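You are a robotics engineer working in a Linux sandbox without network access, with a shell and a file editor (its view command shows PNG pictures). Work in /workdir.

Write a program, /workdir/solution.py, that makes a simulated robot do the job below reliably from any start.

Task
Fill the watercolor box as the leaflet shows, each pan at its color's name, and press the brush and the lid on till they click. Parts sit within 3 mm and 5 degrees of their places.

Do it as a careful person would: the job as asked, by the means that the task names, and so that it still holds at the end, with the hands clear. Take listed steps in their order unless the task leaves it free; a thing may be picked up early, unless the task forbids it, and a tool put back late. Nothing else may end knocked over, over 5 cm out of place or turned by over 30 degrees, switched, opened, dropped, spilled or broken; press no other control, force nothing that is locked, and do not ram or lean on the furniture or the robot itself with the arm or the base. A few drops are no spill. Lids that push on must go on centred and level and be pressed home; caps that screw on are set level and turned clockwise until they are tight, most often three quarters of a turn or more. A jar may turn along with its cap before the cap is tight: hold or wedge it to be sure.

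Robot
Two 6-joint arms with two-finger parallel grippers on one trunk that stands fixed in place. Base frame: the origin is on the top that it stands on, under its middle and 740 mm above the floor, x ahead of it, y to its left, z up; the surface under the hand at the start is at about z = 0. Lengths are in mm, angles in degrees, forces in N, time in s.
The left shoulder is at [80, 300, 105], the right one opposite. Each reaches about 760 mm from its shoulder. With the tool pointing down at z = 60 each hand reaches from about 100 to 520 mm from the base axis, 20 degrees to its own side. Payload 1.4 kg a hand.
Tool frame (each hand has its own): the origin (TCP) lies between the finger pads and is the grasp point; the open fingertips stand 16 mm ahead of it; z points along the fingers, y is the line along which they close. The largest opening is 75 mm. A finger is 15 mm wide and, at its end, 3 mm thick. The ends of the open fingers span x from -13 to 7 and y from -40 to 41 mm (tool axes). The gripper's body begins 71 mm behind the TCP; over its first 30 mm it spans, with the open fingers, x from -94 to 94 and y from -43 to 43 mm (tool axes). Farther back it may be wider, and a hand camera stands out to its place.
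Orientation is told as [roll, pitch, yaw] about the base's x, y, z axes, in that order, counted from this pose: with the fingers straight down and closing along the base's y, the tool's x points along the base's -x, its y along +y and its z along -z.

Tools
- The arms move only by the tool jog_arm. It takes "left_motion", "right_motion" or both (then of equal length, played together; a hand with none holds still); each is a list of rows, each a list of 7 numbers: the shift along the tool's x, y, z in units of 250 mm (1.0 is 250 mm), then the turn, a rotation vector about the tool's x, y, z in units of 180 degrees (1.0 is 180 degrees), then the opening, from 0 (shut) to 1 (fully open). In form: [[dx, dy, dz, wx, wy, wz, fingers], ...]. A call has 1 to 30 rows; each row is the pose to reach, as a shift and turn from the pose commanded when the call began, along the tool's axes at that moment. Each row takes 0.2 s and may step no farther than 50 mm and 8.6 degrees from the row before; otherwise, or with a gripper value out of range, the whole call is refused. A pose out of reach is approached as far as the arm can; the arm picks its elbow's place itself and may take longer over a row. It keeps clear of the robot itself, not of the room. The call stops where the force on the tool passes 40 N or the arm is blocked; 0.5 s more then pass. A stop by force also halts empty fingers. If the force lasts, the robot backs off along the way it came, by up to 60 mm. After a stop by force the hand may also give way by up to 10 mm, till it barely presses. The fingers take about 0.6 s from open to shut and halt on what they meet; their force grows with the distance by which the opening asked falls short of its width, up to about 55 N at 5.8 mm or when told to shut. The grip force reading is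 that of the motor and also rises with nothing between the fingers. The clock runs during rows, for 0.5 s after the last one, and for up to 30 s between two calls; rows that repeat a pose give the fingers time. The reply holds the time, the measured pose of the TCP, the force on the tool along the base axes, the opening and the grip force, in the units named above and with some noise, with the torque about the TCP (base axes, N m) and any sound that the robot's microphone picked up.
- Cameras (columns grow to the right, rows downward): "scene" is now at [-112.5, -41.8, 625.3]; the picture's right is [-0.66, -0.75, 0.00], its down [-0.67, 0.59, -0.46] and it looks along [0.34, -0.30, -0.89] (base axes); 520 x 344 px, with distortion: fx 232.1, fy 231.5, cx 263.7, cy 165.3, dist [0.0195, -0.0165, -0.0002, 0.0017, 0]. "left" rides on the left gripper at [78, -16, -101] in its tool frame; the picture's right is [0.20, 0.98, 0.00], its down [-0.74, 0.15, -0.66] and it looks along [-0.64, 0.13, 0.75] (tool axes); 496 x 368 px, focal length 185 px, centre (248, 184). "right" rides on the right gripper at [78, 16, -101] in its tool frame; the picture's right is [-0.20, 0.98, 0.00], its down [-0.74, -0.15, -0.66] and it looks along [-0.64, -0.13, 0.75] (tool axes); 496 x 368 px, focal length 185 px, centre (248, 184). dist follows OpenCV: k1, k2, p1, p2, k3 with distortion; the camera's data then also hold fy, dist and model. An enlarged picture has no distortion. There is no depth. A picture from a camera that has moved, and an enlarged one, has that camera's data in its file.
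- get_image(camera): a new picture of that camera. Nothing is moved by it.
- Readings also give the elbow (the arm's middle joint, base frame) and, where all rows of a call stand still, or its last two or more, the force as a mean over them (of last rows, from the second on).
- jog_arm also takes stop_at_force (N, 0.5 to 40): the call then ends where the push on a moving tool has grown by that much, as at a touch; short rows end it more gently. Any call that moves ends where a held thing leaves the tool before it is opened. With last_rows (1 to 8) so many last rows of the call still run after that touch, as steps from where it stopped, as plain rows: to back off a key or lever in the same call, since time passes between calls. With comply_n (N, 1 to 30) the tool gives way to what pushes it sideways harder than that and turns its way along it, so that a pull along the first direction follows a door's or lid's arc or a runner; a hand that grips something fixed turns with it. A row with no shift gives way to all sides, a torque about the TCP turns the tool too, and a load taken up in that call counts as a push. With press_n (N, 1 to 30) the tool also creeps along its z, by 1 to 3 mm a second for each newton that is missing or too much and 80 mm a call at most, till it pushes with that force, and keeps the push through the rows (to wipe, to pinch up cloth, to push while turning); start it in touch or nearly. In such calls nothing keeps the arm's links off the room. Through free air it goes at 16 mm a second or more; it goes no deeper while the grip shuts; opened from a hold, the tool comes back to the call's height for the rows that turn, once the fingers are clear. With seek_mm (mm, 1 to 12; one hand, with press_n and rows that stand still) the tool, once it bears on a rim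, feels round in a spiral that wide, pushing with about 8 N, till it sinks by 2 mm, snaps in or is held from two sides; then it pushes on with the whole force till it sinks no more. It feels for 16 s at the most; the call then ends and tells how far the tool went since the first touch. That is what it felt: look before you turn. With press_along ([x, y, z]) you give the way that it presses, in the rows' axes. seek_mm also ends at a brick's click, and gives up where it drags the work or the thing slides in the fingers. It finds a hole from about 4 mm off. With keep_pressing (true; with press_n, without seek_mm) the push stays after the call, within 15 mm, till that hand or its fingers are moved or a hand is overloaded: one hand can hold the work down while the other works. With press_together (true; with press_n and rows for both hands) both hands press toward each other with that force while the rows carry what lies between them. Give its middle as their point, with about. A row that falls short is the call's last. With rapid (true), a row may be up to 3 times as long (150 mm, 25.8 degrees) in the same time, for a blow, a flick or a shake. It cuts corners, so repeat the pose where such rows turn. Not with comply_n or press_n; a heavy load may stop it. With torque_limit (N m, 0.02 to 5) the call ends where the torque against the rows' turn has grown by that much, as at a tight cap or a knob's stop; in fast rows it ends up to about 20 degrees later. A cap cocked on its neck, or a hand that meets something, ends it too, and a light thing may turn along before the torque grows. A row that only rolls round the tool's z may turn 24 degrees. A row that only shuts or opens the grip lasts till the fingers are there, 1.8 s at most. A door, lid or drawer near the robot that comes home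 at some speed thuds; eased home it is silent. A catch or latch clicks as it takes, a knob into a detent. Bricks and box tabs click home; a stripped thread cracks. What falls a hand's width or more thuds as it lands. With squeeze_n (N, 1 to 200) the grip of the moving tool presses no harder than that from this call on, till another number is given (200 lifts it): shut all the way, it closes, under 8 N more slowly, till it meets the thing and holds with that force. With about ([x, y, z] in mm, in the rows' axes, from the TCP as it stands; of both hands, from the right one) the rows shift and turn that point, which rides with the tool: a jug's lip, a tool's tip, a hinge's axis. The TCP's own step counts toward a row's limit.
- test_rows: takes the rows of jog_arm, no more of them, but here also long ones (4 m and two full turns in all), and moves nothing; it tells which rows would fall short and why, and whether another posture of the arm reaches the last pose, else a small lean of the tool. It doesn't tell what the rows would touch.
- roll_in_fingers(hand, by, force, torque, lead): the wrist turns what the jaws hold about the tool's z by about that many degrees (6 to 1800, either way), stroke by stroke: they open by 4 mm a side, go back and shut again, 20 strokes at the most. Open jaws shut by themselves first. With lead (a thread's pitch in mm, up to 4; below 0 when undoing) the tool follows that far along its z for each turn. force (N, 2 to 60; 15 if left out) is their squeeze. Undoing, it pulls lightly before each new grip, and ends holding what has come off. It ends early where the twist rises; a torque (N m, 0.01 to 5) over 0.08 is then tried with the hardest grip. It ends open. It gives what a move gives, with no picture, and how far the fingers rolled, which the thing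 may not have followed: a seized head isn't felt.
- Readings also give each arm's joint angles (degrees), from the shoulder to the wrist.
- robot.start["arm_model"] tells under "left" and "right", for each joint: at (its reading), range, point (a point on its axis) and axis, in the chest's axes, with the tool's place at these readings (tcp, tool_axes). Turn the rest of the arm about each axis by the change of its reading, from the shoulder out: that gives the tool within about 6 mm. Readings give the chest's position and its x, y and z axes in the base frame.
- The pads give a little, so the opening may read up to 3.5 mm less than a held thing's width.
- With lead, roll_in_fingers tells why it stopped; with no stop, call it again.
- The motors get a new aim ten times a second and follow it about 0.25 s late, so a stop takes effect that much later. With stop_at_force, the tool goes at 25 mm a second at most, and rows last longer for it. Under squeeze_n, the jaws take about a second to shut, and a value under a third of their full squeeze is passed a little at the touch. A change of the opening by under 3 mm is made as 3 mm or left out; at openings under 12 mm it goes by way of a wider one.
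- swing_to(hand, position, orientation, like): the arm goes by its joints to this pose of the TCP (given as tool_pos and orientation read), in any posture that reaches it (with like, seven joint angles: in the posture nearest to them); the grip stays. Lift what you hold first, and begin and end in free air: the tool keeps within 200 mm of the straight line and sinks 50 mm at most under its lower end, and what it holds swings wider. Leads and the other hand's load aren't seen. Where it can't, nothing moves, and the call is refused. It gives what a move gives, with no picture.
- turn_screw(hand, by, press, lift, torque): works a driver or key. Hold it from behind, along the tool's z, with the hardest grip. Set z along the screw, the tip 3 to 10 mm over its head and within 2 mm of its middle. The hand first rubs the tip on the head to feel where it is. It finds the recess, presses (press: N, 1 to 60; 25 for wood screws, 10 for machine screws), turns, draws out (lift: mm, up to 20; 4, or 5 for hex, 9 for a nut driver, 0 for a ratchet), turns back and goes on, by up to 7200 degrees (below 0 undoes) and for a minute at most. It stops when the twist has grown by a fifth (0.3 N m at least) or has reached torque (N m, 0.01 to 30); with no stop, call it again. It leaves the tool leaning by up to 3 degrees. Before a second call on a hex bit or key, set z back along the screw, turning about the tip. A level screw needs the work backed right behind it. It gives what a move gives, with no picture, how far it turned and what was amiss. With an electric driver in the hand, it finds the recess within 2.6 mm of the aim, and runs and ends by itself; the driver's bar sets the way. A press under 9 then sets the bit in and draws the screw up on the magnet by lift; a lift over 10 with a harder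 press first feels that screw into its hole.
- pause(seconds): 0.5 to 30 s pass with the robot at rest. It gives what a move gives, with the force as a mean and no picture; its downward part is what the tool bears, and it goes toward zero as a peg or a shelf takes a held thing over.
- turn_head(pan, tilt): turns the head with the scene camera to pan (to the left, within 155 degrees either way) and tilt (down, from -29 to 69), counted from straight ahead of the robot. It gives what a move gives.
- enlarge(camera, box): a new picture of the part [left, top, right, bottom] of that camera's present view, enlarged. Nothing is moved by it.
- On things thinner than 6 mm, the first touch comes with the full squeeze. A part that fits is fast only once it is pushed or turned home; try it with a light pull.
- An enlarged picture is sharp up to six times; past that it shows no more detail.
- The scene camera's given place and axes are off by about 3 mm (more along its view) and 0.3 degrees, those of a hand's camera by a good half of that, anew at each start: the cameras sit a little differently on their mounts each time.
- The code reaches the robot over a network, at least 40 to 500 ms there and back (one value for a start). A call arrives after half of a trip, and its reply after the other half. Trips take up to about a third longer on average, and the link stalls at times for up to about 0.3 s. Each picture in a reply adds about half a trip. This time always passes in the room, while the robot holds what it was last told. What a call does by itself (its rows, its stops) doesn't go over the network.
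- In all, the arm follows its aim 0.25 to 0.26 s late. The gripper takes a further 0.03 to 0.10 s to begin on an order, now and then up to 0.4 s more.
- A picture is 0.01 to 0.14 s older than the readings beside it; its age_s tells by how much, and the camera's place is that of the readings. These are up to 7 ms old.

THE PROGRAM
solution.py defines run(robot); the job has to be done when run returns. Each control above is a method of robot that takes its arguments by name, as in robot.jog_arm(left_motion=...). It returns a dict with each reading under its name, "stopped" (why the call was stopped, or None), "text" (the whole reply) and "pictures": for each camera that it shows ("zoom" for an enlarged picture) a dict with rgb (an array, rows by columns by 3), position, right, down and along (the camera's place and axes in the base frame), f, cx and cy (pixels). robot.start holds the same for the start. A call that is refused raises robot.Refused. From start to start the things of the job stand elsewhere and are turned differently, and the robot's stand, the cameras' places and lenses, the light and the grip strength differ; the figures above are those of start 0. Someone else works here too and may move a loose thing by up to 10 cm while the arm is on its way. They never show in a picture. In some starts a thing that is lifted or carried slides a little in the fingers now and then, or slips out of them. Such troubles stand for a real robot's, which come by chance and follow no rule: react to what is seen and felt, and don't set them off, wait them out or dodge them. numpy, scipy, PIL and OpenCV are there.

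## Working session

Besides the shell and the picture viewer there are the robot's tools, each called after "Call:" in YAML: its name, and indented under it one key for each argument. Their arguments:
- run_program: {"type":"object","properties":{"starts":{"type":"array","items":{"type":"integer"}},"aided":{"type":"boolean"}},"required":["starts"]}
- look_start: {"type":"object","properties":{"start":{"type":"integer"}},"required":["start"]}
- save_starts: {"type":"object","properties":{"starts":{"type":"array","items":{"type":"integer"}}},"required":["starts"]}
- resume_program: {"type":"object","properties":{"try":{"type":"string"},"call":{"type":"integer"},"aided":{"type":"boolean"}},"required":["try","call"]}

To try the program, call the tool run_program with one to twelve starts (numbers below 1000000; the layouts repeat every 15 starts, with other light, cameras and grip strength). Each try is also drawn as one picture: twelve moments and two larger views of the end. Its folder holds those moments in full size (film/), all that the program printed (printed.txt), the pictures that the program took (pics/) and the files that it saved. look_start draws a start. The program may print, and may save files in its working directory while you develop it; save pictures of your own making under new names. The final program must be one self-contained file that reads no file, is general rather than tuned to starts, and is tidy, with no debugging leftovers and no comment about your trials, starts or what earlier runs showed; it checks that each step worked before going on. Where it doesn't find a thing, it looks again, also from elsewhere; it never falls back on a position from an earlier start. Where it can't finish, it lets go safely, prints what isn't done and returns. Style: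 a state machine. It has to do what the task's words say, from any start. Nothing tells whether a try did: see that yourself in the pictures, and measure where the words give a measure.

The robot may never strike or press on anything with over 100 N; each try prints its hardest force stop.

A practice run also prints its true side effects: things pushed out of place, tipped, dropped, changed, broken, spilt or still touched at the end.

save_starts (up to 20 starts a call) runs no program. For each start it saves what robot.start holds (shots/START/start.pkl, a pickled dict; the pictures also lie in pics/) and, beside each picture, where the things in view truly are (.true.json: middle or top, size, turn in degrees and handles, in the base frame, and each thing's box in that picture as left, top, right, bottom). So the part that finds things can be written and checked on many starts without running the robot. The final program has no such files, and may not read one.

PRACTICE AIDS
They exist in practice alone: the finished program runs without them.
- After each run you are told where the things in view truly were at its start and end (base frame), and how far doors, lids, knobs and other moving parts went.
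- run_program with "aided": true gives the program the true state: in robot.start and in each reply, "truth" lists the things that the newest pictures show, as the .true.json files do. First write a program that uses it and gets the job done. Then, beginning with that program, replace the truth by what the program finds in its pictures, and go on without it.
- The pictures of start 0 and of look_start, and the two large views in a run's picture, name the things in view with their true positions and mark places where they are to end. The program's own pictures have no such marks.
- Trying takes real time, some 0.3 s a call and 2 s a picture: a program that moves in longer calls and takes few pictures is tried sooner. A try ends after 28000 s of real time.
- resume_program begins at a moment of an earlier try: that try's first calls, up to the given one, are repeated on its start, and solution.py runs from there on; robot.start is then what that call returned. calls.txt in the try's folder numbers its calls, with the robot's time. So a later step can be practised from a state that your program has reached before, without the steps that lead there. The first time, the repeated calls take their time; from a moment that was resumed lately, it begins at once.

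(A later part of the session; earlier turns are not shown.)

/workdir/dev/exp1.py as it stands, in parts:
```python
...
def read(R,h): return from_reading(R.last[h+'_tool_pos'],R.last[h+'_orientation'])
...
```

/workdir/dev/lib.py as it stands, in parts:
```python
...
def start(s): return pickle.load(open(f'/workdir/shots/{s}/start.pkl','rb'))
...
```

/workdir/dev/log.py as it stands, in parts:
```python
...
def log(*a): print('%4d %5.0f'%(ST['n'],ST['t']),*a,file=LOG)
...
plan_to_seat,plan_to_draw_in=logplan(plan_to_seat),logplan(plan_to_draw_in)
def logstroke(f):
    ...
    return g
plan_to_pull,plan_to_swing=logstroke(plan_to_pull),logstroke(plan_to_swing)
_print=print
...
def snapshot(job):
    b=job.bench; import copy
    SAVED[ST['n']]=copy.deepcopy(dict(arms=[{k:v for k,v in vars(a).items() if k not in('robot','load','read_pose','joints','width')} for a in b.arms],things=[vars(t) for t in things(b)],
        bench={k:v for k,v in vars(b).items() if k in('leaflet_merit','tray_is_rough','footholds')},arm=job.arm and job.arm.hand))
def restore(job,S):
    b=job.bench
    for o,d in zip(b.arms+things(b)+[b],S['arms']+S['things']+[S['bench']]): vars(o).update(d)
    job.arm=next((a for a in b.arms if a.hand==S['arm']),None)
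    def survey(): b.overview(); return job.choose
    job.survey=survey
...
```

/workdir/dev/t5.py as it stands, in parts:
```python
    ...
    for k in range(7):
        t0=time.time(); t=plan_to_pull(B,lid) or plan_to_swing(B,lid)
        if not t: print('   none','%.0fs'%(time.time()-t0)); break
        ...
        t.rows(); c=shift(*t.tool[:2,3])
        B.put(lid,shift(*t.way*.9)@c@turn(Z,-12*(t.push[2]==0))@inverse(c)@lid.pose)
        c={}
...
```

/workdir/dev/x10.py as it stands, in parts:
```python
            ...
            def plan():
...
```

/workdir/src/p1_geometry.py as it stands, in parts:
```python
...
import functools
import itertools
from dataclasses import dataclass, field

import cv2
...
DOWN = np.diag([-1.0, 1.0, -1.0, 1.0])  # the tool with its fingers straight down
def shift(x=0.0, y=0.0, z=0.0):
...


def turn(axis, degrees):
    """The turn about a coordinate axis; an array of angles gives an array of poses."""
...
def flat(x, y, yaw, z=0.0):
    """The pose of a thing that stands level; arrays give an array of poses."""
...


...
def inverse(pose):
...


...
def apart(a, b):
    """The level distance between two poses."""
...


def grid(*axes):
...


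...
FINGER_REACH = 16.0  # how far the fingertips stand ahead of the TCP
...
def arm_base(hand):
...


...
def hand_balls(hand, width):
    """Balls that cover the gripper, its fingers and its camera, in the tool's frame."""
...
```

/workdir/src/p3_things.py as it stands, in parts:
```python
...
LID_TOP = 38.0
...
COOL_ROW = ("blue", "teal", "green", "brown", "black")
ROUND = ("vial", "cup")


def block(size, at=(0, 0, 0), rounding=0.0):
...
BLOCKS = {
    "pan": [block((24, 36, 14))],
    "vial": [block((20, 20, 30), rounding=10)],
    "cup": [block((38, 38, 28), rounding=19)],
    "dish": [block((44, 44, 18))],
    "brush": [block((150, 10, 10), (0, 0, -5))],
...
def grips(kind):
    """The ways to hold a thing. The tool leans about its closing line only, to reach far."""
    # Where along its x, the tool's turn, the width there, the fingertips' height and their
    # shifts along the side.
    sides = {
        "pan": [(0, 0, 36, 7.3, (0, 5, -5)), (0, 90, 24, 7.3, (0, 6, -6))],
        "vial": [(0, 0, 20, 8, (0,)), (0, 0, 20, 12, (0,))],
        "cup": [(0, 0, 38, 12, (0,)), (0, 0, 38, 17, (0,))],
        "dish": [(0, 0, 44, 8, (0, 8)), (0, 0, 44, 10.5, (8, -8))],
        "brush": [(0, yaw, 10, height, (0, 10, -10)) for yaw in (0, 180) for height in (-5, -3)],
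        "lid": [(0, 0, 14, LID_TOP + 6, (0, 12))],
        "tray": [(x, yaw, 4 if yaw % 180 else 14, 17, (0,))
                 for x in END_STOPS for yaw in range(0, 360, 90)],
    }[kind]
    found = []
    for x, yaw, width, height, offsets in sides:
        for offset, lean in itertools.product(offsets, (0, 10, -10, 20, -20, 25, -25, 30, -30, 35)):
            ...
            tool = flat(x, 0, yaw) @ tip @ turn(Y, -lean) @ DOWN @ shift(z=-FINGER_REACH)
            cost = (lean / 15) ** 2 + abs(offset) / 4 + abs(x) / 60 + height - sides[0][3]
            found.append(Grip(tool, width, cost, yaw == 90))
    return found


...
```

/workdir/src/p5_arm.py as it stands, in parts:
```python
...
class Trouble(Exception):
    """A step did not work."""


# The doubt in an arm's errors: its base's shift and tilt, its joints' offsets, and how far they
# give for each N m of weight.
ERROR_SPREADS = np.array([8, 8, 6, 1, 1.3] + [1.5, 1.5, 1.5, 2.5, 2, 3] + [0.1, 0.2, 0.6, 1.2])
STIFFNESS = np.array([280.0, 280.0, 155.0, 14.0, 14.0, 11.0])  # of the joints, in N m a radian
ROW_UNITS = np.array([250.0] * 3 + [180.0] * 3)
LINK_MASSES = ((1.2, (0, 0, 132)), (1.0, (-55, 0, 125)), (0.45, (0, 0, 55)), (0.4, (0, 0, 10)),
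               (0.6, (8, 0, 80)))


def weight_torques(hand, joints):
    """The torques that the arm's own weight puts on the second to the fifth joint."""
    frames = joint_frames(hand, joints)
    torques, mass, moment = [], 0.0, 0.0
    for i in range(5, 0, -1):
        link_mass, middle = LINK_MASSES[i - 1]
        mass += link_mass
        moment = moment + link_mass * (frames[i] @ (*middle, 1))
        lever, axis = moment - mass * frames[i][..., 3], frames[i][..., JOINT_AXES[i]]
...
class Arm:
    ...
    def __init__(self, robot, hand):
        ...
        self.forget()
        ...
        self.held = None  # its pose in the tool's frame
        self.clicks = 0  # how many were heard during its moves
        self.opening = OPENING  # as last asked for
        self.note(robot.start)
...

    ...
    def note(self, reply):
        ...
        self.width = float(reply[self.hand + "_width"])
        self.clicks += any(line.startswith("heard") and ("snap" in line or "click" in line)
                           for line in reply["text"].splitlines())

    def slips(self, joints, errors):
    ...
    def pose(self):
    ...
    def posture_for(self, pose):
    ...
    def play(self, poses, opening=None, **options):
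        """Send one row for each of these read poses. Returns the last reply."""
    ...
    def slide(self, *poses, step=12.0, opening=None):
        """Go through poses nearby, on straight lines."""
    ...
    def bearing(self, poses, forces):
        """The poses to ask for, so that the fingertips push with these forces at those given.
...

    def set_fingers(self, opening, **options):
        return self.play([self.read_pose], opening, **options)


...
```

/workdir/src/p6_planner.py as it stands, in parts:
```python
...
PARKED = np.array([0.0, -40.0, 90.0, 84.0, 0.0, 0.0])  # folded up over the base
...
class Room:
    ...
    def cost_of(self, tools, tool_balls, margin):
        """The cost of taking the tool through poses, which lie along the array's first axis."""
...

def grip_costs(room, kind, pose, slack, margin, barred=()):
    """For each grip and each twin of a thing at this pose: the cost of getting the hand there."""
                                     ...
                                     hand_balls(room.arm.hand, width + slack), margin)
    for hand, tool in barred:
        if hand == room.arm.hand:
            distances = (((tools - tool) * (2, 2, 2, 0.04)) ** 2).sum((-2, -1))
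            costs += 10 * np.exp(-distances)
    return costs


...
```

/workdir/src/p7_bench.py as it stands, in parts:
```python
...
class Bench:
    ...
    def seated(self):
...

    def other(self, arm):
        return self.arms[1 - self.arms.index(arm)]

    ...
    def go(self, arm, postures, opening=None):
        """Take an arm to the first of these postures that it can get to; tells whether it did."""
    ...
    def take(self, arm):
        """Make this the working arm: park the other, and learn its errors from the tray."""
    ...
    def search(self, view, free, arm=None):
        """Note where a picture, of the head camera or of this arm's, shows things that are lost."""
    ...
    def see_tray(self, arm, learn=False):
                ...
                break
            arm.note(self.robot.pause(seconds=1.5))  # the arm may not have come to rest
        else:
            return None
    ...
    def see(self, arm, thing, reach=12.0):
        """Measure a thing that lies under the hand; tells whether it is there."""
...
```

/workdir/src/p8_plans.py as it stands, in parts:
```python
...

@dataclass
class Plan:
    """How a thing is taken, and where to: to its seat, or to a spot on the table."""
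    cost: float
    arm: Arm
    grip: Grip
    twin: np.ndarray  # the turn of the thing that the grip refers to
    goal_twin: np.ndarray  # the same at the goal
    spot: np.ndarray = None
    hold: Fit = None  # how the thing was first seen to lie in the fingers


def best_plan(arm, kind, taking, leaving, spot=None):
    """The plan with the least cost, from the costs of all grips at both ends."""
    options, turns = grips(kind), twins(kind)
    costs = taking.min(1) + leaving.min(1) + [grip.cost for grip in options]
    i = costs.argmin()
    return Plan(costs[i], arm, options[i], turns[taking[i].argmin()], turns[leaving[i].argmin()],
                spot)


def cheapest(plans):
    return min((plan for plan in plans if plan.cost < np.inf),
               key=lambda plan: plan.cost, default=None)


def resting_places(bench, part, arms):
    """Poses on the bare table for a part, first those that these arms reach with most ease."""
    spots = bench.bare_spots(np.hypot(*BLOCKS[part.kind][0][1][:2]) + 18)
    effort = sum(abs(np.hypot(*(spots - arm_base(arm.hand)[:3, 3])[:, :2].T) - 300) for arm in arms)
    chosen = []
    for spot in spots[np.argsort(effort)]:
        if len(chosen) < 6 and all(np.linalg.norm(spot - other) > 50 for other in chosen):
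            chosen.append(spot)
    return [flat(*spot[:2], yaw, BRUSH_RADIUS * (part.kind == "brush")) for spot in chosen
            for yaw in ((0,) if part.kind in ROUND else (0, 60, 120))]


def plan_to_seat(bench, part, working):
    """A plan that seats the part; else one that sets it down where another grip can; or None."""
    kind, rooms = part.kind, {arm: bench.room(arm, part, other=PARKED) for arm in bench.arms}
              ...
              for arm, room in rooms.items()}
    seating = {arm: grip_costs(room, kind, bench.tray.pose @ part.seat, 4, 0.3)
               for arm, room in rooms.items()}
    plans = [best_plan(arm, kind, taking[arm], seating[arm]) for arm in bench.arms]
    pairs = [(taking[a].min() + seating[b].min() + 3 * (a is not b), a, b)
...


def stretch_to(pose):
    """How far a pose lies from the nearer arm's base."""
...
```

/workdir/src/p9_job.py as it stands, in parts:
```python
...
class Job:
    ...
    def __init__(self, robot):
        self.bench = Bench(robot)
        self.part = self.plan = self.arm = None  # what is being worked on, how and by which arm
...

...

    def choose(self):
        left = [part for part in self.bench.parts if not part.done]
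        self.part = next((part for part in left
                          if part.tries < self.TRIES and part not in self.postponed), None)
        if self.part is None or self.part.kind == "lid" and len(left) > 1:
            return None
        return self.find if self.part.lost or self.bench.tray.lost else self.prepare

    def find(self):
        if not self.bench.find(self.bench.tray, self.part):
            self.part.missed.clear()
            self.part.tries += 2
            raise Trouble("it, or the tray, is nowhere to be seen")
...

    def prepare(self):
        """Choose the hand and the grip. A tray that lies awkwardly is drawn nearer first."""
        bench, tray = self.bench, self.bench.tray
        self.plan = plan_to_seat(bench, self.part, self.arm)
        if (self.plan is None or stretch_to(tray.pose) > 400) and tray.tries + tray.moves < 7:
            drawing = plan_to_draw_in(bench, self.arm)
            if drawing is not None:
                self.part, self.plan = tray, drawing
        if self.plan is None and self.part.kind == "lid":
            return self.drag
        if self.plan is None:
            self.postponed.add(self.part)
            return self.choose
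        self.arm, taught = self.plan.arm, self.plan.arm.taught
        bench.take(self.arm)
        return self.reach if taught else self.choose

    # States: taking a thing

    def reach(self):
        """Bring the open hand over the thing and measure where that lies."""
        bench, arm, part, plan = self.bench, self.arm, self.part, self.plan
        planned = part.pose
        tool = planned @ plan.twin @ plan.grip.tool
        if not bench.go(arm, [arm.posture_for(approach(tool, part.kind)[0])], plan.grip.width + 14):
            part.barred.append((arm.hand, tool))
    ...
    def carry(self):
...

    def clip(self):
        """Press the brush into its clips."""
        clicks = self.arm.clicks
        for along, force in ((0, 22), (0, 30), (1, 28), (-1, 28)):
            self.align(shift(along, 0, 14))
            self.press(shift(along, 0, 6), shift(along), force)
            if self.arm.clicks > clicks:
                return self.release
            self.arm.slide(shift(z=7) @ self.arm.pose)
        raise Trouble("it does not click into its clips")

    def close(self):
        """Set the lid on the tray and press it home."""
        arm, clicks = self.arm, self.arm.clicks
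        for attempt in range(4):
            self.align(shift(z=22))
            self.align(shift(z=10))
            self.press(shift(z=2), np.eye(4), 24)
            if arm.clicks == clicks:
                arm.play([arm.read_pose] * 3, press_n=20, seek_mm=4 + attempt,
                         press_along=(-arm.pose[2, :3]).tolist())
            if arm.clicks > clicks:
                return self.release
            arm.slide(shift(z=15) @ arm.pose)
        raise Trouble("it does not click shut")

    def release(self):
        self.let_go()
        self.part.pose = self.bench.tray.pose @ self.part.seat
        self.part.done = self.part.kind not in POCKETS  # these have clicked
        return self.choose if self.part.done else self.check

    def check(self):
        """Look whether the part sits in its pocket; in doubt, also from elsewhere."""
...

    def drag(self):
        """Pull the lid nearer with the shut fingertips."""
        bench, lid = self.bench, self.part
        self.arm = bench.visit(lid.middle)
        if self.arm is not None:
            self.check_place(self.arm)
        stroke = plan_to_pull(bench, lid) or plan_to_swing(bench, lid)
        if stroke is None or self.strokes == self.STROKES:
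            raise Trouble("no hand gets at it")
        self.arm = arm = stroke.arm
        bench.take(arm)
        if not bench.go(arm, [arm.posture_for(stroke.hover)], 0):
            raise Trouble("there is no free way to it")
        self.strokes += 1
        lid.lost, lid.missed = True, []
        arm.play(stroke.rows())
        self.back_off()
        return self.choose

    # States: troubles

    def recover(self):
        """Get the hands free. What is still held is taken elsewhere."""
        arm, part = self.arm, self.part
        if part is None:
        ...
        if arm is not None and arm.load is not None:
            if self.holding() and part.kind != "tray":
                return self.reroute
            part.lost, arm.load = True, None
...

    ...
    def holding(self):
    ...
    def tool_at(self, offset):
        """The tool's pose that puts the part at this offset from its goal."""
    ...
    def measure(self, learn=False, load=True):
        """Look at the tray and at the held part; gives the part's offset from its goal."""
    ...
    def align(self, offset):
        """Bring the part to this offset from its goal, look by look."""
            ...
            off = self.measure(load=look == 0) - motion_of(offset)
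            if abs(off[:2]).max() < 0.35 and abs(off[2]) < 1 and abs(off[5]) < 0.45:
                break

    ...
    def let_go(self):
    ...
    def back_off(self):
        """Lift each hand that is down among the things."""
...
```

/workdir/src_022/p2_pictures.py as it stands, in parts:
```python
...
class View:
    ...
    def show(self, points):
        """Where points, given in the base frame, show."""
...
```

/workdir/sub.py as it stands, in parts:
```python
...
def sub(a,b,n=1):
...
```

```bash
cd /workdir; rm -rf src_036; cp -r src src_036; python3 - <<'E'
from sub import sub
import re
# --- listener
sub("import itertools\n","import itertools\nimport re\n")
sub('''    """A step did not work."""

''','''    """A step did not work."""


class Listener:
    """Passes calls on to the robot, and counts the catches that are heard to take and to let go."""

    def __init__(self, robot):
        self.robot, self.start, self.Refused = robot, robot.start, robot.Refused
        self.catches = 0

    def __getattr__(self, name):
        def call(**arguments):
            reply = getattr(self.robot, name)(**arguments)
            heard = " ".join(re.findall(r"^heard.*", reply["text"], re.MULTILINE))
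            for sound in re.findall(r"snap|click|pop", heard):
                self.catches = max(self.catches + (-1 if sound == "pop" else 1), 0)
            return reply
        return call

''')
sub("        self.clicks = 0  # how many were heard during its moves\n","")
sub('''        self.clicks += any(line.startswith("heard") and ("snap" in line or "click" in line)
                           for line in reply["text"].splitlines())
''','')
sub("self.bench = Bench(robot)","self.bench = Bench(Listener(robot))")
sub('ROUND = ("vial", "cup")\n','ROUND = ("vial", "cup")\nLATCHED = ("brush", "lid")\n')
# --- strokes
s=open('src/p8_plans.py').read()
s=s[:s.index("@dataclass\nclass Stroke:")]+'''@dataclass
class Stroke:
    """How the shut fingertips draw the lid along a way, by bearing on its top."""
    cost: float
    arm: Arm
    tool: np.ndarray
    way: np.ndarray

    @property
    def hover(self):
        return shift(z=12) @ self.tool @ shift(z=-20)

    def rows(self):
        """The read poses for coming down, building up the push, moving and easing off."""
        length = np.linalg.norm(self.way)
        count = int(length / 6) + 1
        pushes = np.r_[0, 0, 0, np.linspace(0, 1, 7), np.ones(count + 1), 0.75, 0.5, 0.25, 0, 0, 0]
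        heights = np.r_[12, 6, np.zeros(count + 13) - 2, 6, 14]
        shares = np.clip((np.arange(len(pushes)) - 9) / count, 0, 1)
        poses = [shift(*self.way * share + (0, 0, height)) @ self.tool
                 for share, height in zip(shares, heights)]
        pulls = np.outer(shares > 0, 2 * self.way / length)
        return self.arm.bearing(poses, pushes[:, None] * (pulls + (0, 0, -8)))


def best_stroke(bench, arm, points, costs, way):
    """The easiest stroke from one of these points on the lid, each of which has its cost."""
    # The fingertips get a hold only while they lean by less than 45 degrees.
    leans, rolls = grid((0, 15, 25, 33, 38, 41, 43), (90, -90, 112, -112)).T
    lid, base, (x, y, z) = bench.parts[-1], arm_base(arm.hand), points.T[..., None]
    tips = (flat(x, y, np.degrees(np.arctan2(y - base[1, 3], x - base[0, 3])), z)
            @ turn(Y, -leans) @ turn(Z, rolls) @ DOWN)
    tools = tips.copy()  # their lowest corner comes to the point
    tools[..., :3, 3] += (tips[..., :3, :3] @ (np.sign(tips[..., 2, :3].round(2))
                                               * (5, 3, FINGER_REACH))[..., None])[..., 0]
    balls = hand_balls(arm.hand, 0)
    coming = bench.room(arm, other=PARKED).cost_of(
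        np.array([Stroke(0, arm, tools, way).hover, shift(z=12) @ tools]), balls, 0)
    moving = bench.room(arm, lid, other=PARKED).cost_of(
        np.array([shift(*way * share) @ tools for share in (0, 0.5, 1)]), balls, 4)
    unseen = (inverse(tools) @ (*lid.middle, 1))[..., 0] > 30  # the handle, by the hand's camera
    costs = (costs[:, None] + coming / 2 + moving + 3 * unseen + (leans / 25) ** 2
             + np.maximum(leans - 38, 0) ** 2 / 3 + nearness(arm, tools, lid.barred, 5))
    return Stroke(costs.min(), arm, tools.reshape(-1, 4, 4)[costs.argmin()], way)


def plan_to_pull(bench, lid):
    """A stroke on the lid's top toward a place where a hand can grip its handle; or None."""
    rooms = [bench.room(arm, lid, other=PARKED) for arm in bench.arms]
    ease, slides = np.array([[grip.cost] for grip in grips("lid")]), bench.slides(lid)
    goals = (pose for pose in slides
             if any((grip_costs(room, "lid", pose, 12, 5) + ease).min() < 3.5 for room in rooms))
    nearest = sorted(slides, key=stretch_to)
    spots = grid(*[np.outer((1, -1), sizes).ravel()
                   for sizes in ((20, 45, 70, 90, 105, 114), (12, 35, 46, 53, 59))], (LID_TOP,))
    spots = spots[(abs(spots[:, :2]) > (60, 30)).any(1)]
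    points, insets = carry(lid.pose, spots), (BLOCKS["lid"][0][1] - abs(spots))[:, :2]
    for goal in itertools.chain(itertools.islice(goals, 0, 40, 8), nearest[:3]):
        whole = (goal - lid.pose)[:3, 3]
        length = np.linalg.norm(whole)
        levers = abs(np.cross(points - lid.pose[:3, 3], whole)[:, 2]) / max(length, 1)
        costs = levers / 40 + ((np.maximum(30 - insets, 0) / 8) ** 2).sum(1)
        for most in (130, 60) if length > 20 else ():
            stroke = cheapest(best_stroke(bench, arm, points, costs, whole * min(1.1, most / length))
                              for arm in bench.arms)
            if stroke is not None:
                return stroke
    return None
'''
open('src/p8_plans.py','w').write(s)
sub('''    for hand, tool in barred:
        if hand == room.arm.hand:
            distances = (((tools - tool) * (2, 2, 2, 0.04)) ** 2).sum((-2, -1))
            costs += 10 * np.exp(-distances)
    return costs
''','''    return costs + nearness(room.arm, tools, barred, 25)
''')
sub('''def grip_costs(''','''def nearness(arm, tools, barred, span):
    """A cost for tool poses within about span (mm, or degrees) of those that failed before."""
    return sum(10 * np.exp(-(((tools - tool) * (50, 50, 50, 1) / span) ** 2).sum((-2, -1)))
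               for hand, tool in barred if hand == arm.hand)


def grip_costs(''')
sub('''    seating = {arm: grip_costs(room, kind, bench.tray.pose @ part.seat, 4, 0.3)
               for arm, room in rooms.items()}
''','''    seat = bench.tray.pose @ part.seat  # far out, an arm can't make small moves
    seating = {arm: grip_costs(room, kind, seat, 4, 0.3)
               + (max(apart(seat, arm_base(arm.hand)) - 400, 0) / 45) ** 2
               for arm, room in rooms.items()}
''')
# --- job
s=open('src/p9_job.py').read()
def body(name,new):
    global s
    m=re.search(r"    def %s\(.*?(?=\n    def |\n    # )"%name,s,re.S); assert m,name
    s=s[:m.start()]+new.lstrip('\n')+s[m.end():]
body('choose','''
    def choose(self):
        latched = self.bench.latched()
        for part in latched[self.bench.robot.catches:]:
            part.done = False  # its catch was heard to let go
        left = [part for part in self.bench.parts if not part.done]
        self.part = next((part for part in left
                          if part.tries < self.TRIES and part not in self.postponed), None)
        if self.part is None or self.part.kind == "lid" and len(left) > 1:
            return None
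        return self.find if self.part.lost or self.bench.tray.lost else self.prepare
''')
body('prepare','''
    def prepare(self):
        """Choose the hand and the grip. A tray that lies awkwardly is drawn nearer first.

        If the lid will need the tray's place, that is done before the brush is in the way.
        """
        bench, tray, lid = self.bench, self.bench.tray, self.bench.parts[-1]
        self.plan = plan_to_seat(bench, self.part, self.arm)
        if (self.plan is None and self.part is lid and self.strokes < self.STROKES
                and plan_to_pull(bench, lid) is not None):
            return self.drag
        awkward = self.plan is None or self.part is not lid and stretch_to(tray.pose) > 400
        if self.part.kind == "brush" and lid.pose is not None:
            awkward |= stretch_to(lid.pose) > 570
        if awkward and tray.tries + tray.moves < 7:
            drawing = plan_to_draw_in(bench, self.arm)
            if drawing is not None:
                self.part, self.plan = tray, drawing
        if self.plan is None:
            self.postponed.add(self.part)
            return self.choose
        self.arm, taught = self.plan.arm, self.plan.arm.taught
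        bench.take(self.arm)
        return self.reach if taught else self.choose
''')
body('clip','''
    def clip(self):
        """Lower the brush into its clips and press it till it clicks."""
        for along in (0, 0, 1, -1):
            self.align(shift(along, 0, 14))
            self.arm.slide(self.tool_at(shift(along, 0, 2)), step=2.5)
            if self.measure()[2] < 4.5:
                for force in (12, 18, 24):
                    self.press(shift(along, 0, -0.5), force)
            if self.clicked() or self.lift(8):
                return self.release
        raise Trouble("it does not click into its clips")
''')
body('close','''
    def close(self):
        """Set the lid on the tray and press it home."""
        arm = self.arm
        for attempt in range(4):
            self.align(shift(z=22))
            self.align(shift(z=10))
            arm.slide(self.tool_at(shift(z=2)), step=2.5)
            self.press(np.eye(4), 22)
            if not self.clicked():
                arm.play([arm.read_pose] * 3, press_n=20, seek_mm=4 + attempt,
                         press_along=(-arm.pose[2, :3]).tolist())
            if self.clicked() or self.lift(15):
                return self.release
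        raise Trouble("it does not click shut")
''')
body('release','''
    def release(self):
        self.let_go()
        self.part.pose = self.bench.tray.pose @ self.part.seat
        self.part.done = self.part.kind in LATCHED
        return self.choose if self.part.done else self.check
''')
body('drag','''
    def drag(self):
        """Pull the lid nearer with the shut fingertips, after a look from where they start."""
        bench, lid = self.bench, self.part
        for looked in (False, True):
            stroke = plan_to_pull(bench, lid)
            if stroke is None:
                raise Trouble("no hand gets at it")
            self.arm = arm = stroke.arm
            bench.take(arm)
            arm.set_fingers(0)
            if not bench.go(arm, [arm.posture_for(stroke.hover)]):
                lid.barred.append((arm.hand, stroke.tool))
                raise Trouble("there is no free way to it")
            if not looked:
                arm.rest()
                bench.see(arm, lid) or bench.see(arm, lid, 35)
        self.strokes += 1
        lid.lost, lid.missed = True, []
        lid.barred.append((arm.hand, stroke.tool))  # should the lid stay where it is
        arm.play(stroke.rows())
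        self.back_off()
        return self.choose
''')
body('press','''
    def clicked(self):
        """Whether a catch has taken the part in the hand."""
        return (self.part.kind in LATCHED
                and self.bench.robot.catches > len(self.bench.latched()))

    def press(self, offset, force):
        """Unless it has clicked, push the part to this offset from its goal and ease off.

        A slight push is kept up, since a catch lets go again at a slight pull.
        """
        if not self.clicked():
            pushes = force * np.r_[np.linspace(0, 1, 9), 1, 1, 0.6, 0.3, 0.1]
            poses = [self.tool_at(offset)] * len(pushes)
            self.arm.play(self.arm.bearing(poses, np.outer(pushes, (0, 0, -1))))

    def lift(self, height):
        """Lift the part for another try. Should it click only now, set it back and tell so."""
        down = self.arm.pose
        self.arm.slide(shift(z=height) @ down)
        if self.clicked():
            self.arm.slide(down)
        return self.clicked()
''')
s=s.replace('''            if self.holding() and part.kind != "tray":
''','''            if self.clicked():
                return self.release
            if self.holding() and part.kind != "tray":
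''').replace("abs(off[2]) < 1 and","abs(off[2]) < 2 and")
open('src/p9_job.py','w').write(s)
sub('''    def other(self, arm):''','''    def latched(self):
        return [part for part in self.seated() if part.kind in LATCHED]

    def other(self, arm):''')
sub('''            arm.note(self.robot.pause(seconds=1.5))  # the arm may not have come to rest
''','''            arm.rest()
''')
sub('''    def set_fingers(self''','''    def rest(self):
        """Give the arm time to stop swaying, which its readings don't show."""
        self.note(self.robot.pause(seconds=1.5))

    def set_fingers(self''')
sub('''cost = (lean / 15) ** 2 + abs(offset) / 4 + abs(x) / 60 + height - sides[0][3]
''','''cost = (lean / 15) ** 2 + abs(offset) / 4 + abs(x) / 60 + height - sides[0][3]
            cost += 6 * (kind == "tray" and width > 4)  # held by its edges, an end stop can twist
''')
l=open('dev/log.py').read().replace("plan_to_pull,plan_to_swing=logstroke(plan_to_pull),logstroke(plan_to_swing)","plan_to_pull=logstroke(plan_to_pull)").replace("arm=job.arm and job.arm.hand))","arm=job.arm and job.arm.hand,catches=b.robot.catches))").replace("    job.arm=next(","    b.robot.catches=S['catches']; job.arm=next(")
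open('dev/log.py','w').write(l)
t=open('dev/t5.py').read().replace(" or plan_to_swing(B,lid)","").replace("turn(Z,-12*(t.push[2]==0))","turn(Z,0)")
open('dev/t5.py','w').write(t)
E
cd dev; time python3 t5.py
```

```text
1 tray [533. 147.] -15 ('left', np.float64(34.5), array([220.,   0.]), 25) 2s
   lid [697. 395.] way [-92.6  -91.25   0.  ] left c3.0 at [19.61 40.76 40.54] lean 33 q [  2.  44.  71.  32.  -2. 108.] 3s
   ok [613.66 312.88] {'left': (np.float64(14.1), 35), 'right': (np.float64(inf), 0)}
2 tray [ 485. -132.] -109 ('right', np.float64(31.6), array([220.,   0.]), 10) 2s
   lid [ 796. -121.] way [-129.64   -9.62    0.  ] right c4.2 at [-89.25  40.98  40.87] lean 38 q [  16.   57.   51.   34.    2. -109.] 2s
   lid [ 679.32 -129.66] way [-129.64   -9.62    0.  ] right c1.5 at [-43.49  29.72  39.97] lean 25 q [  20.   48.   60.   48.    2. -108.] 4s
   ok [ 562.64 -138.32] {'left': (np.float64(inf), 0), 'right': (np.float64(4.9), 30)}
4 tray [503. -43.] 3 ('right', np.float64(36.2), array([220.,   0.]), 30) 2s
   lid [785. -20.] way [-114.95  -60.73    0.  ] right c12.3 at [-106.9    48.41   41.05] lean 41 q [  19.   63.   40.   36.    3. -109.] 1s
   lid [681.55 -74.65] way [-128.43  -20.15    0.  ] right c2.3 at [-18.87  32.75  39.63] lean 33 q [15. 54. 51. 42. -3. 86.] 5s
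   ok [565.96 -92.79] {'left': (np.float64(inf), 0), 'right': (np.float64(8.7), 30)}
6 tray [ 508. -145.] 74 ('right', np.float64(34.8), array([220.,   0.]), 20) 2s
   lid [ 785. -134.] way [-127.37  -26.04    0.  ] right c2.9 at [103.05 -30.12  40.54] lean 33 q [  16.   54.   53.   40.    2. -109.] 3s
   lid [ 670.37 -157.44] way [-121.41  -24.82    0.  ] right c0.7 at [ 67.37 -29.93  39.2 ] lean 15 q [  18.   49.   53.   63.    1. -108.] 5s
   ok [ 561.1  -179.77] {'left': (np.float64(inf), 0), 'right': (np.float64(3.6), 25)}
7 tray [ 523. -121.] 143 ('right', np.float64(32.1), array([220.,   0.]), 10) 2s
   lid [776.  21.] way [-94.45 -89.32   0.  ] right c15.0 at [-106.88   54.4    41.05] lean 41 q [  23.   64.   38.   36.    3. -109.] 1s
   lid [690.99 -59.39] way [-89.64 -94.15   0.  ] right c2.3 at [-69.13  32.64  39.63] lean 33 q [ 21.  52.  54.  41.   3. -86.] 3s
   lid [ 610.32 -144.13] way [-99.35   4.54   0.  ] right c1.0 at [-21.85  29.6   39.2 ] lean 15 q [  20.   44.   62.   59.    1. -108.] 8s
   ok [ 520.9  -140.04] {'left': (np.float64(inf), 0), 'right': (np.float64(3.9), 20)}
10 tray [457. -87.] -108 ('right', np.float64(31.6), array([220.,   0.]), 10) 2s
   lid [752.  42.] way [-119.01  -52.32    0.  ] right c3.6 at [-102.71  -30.47   40.87] lean 38 q [ 22.  58.  49.  35.  -2. 109.] 2s
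   lid [644.89  -5.09] way [-119.01  -52.32    0.  ] right c1.3 at [-87.44 -34.09  39.27] lean 25 q [21. 44. 65. 46. -2. 85.] 5s
   ok [537.79 -52.18] {'left': (np.float64(inf), 0), 'right': (np.float64(4.7), 30)}
real	0m55.460s
user	1m5.420s
sys	0m6.374s
```

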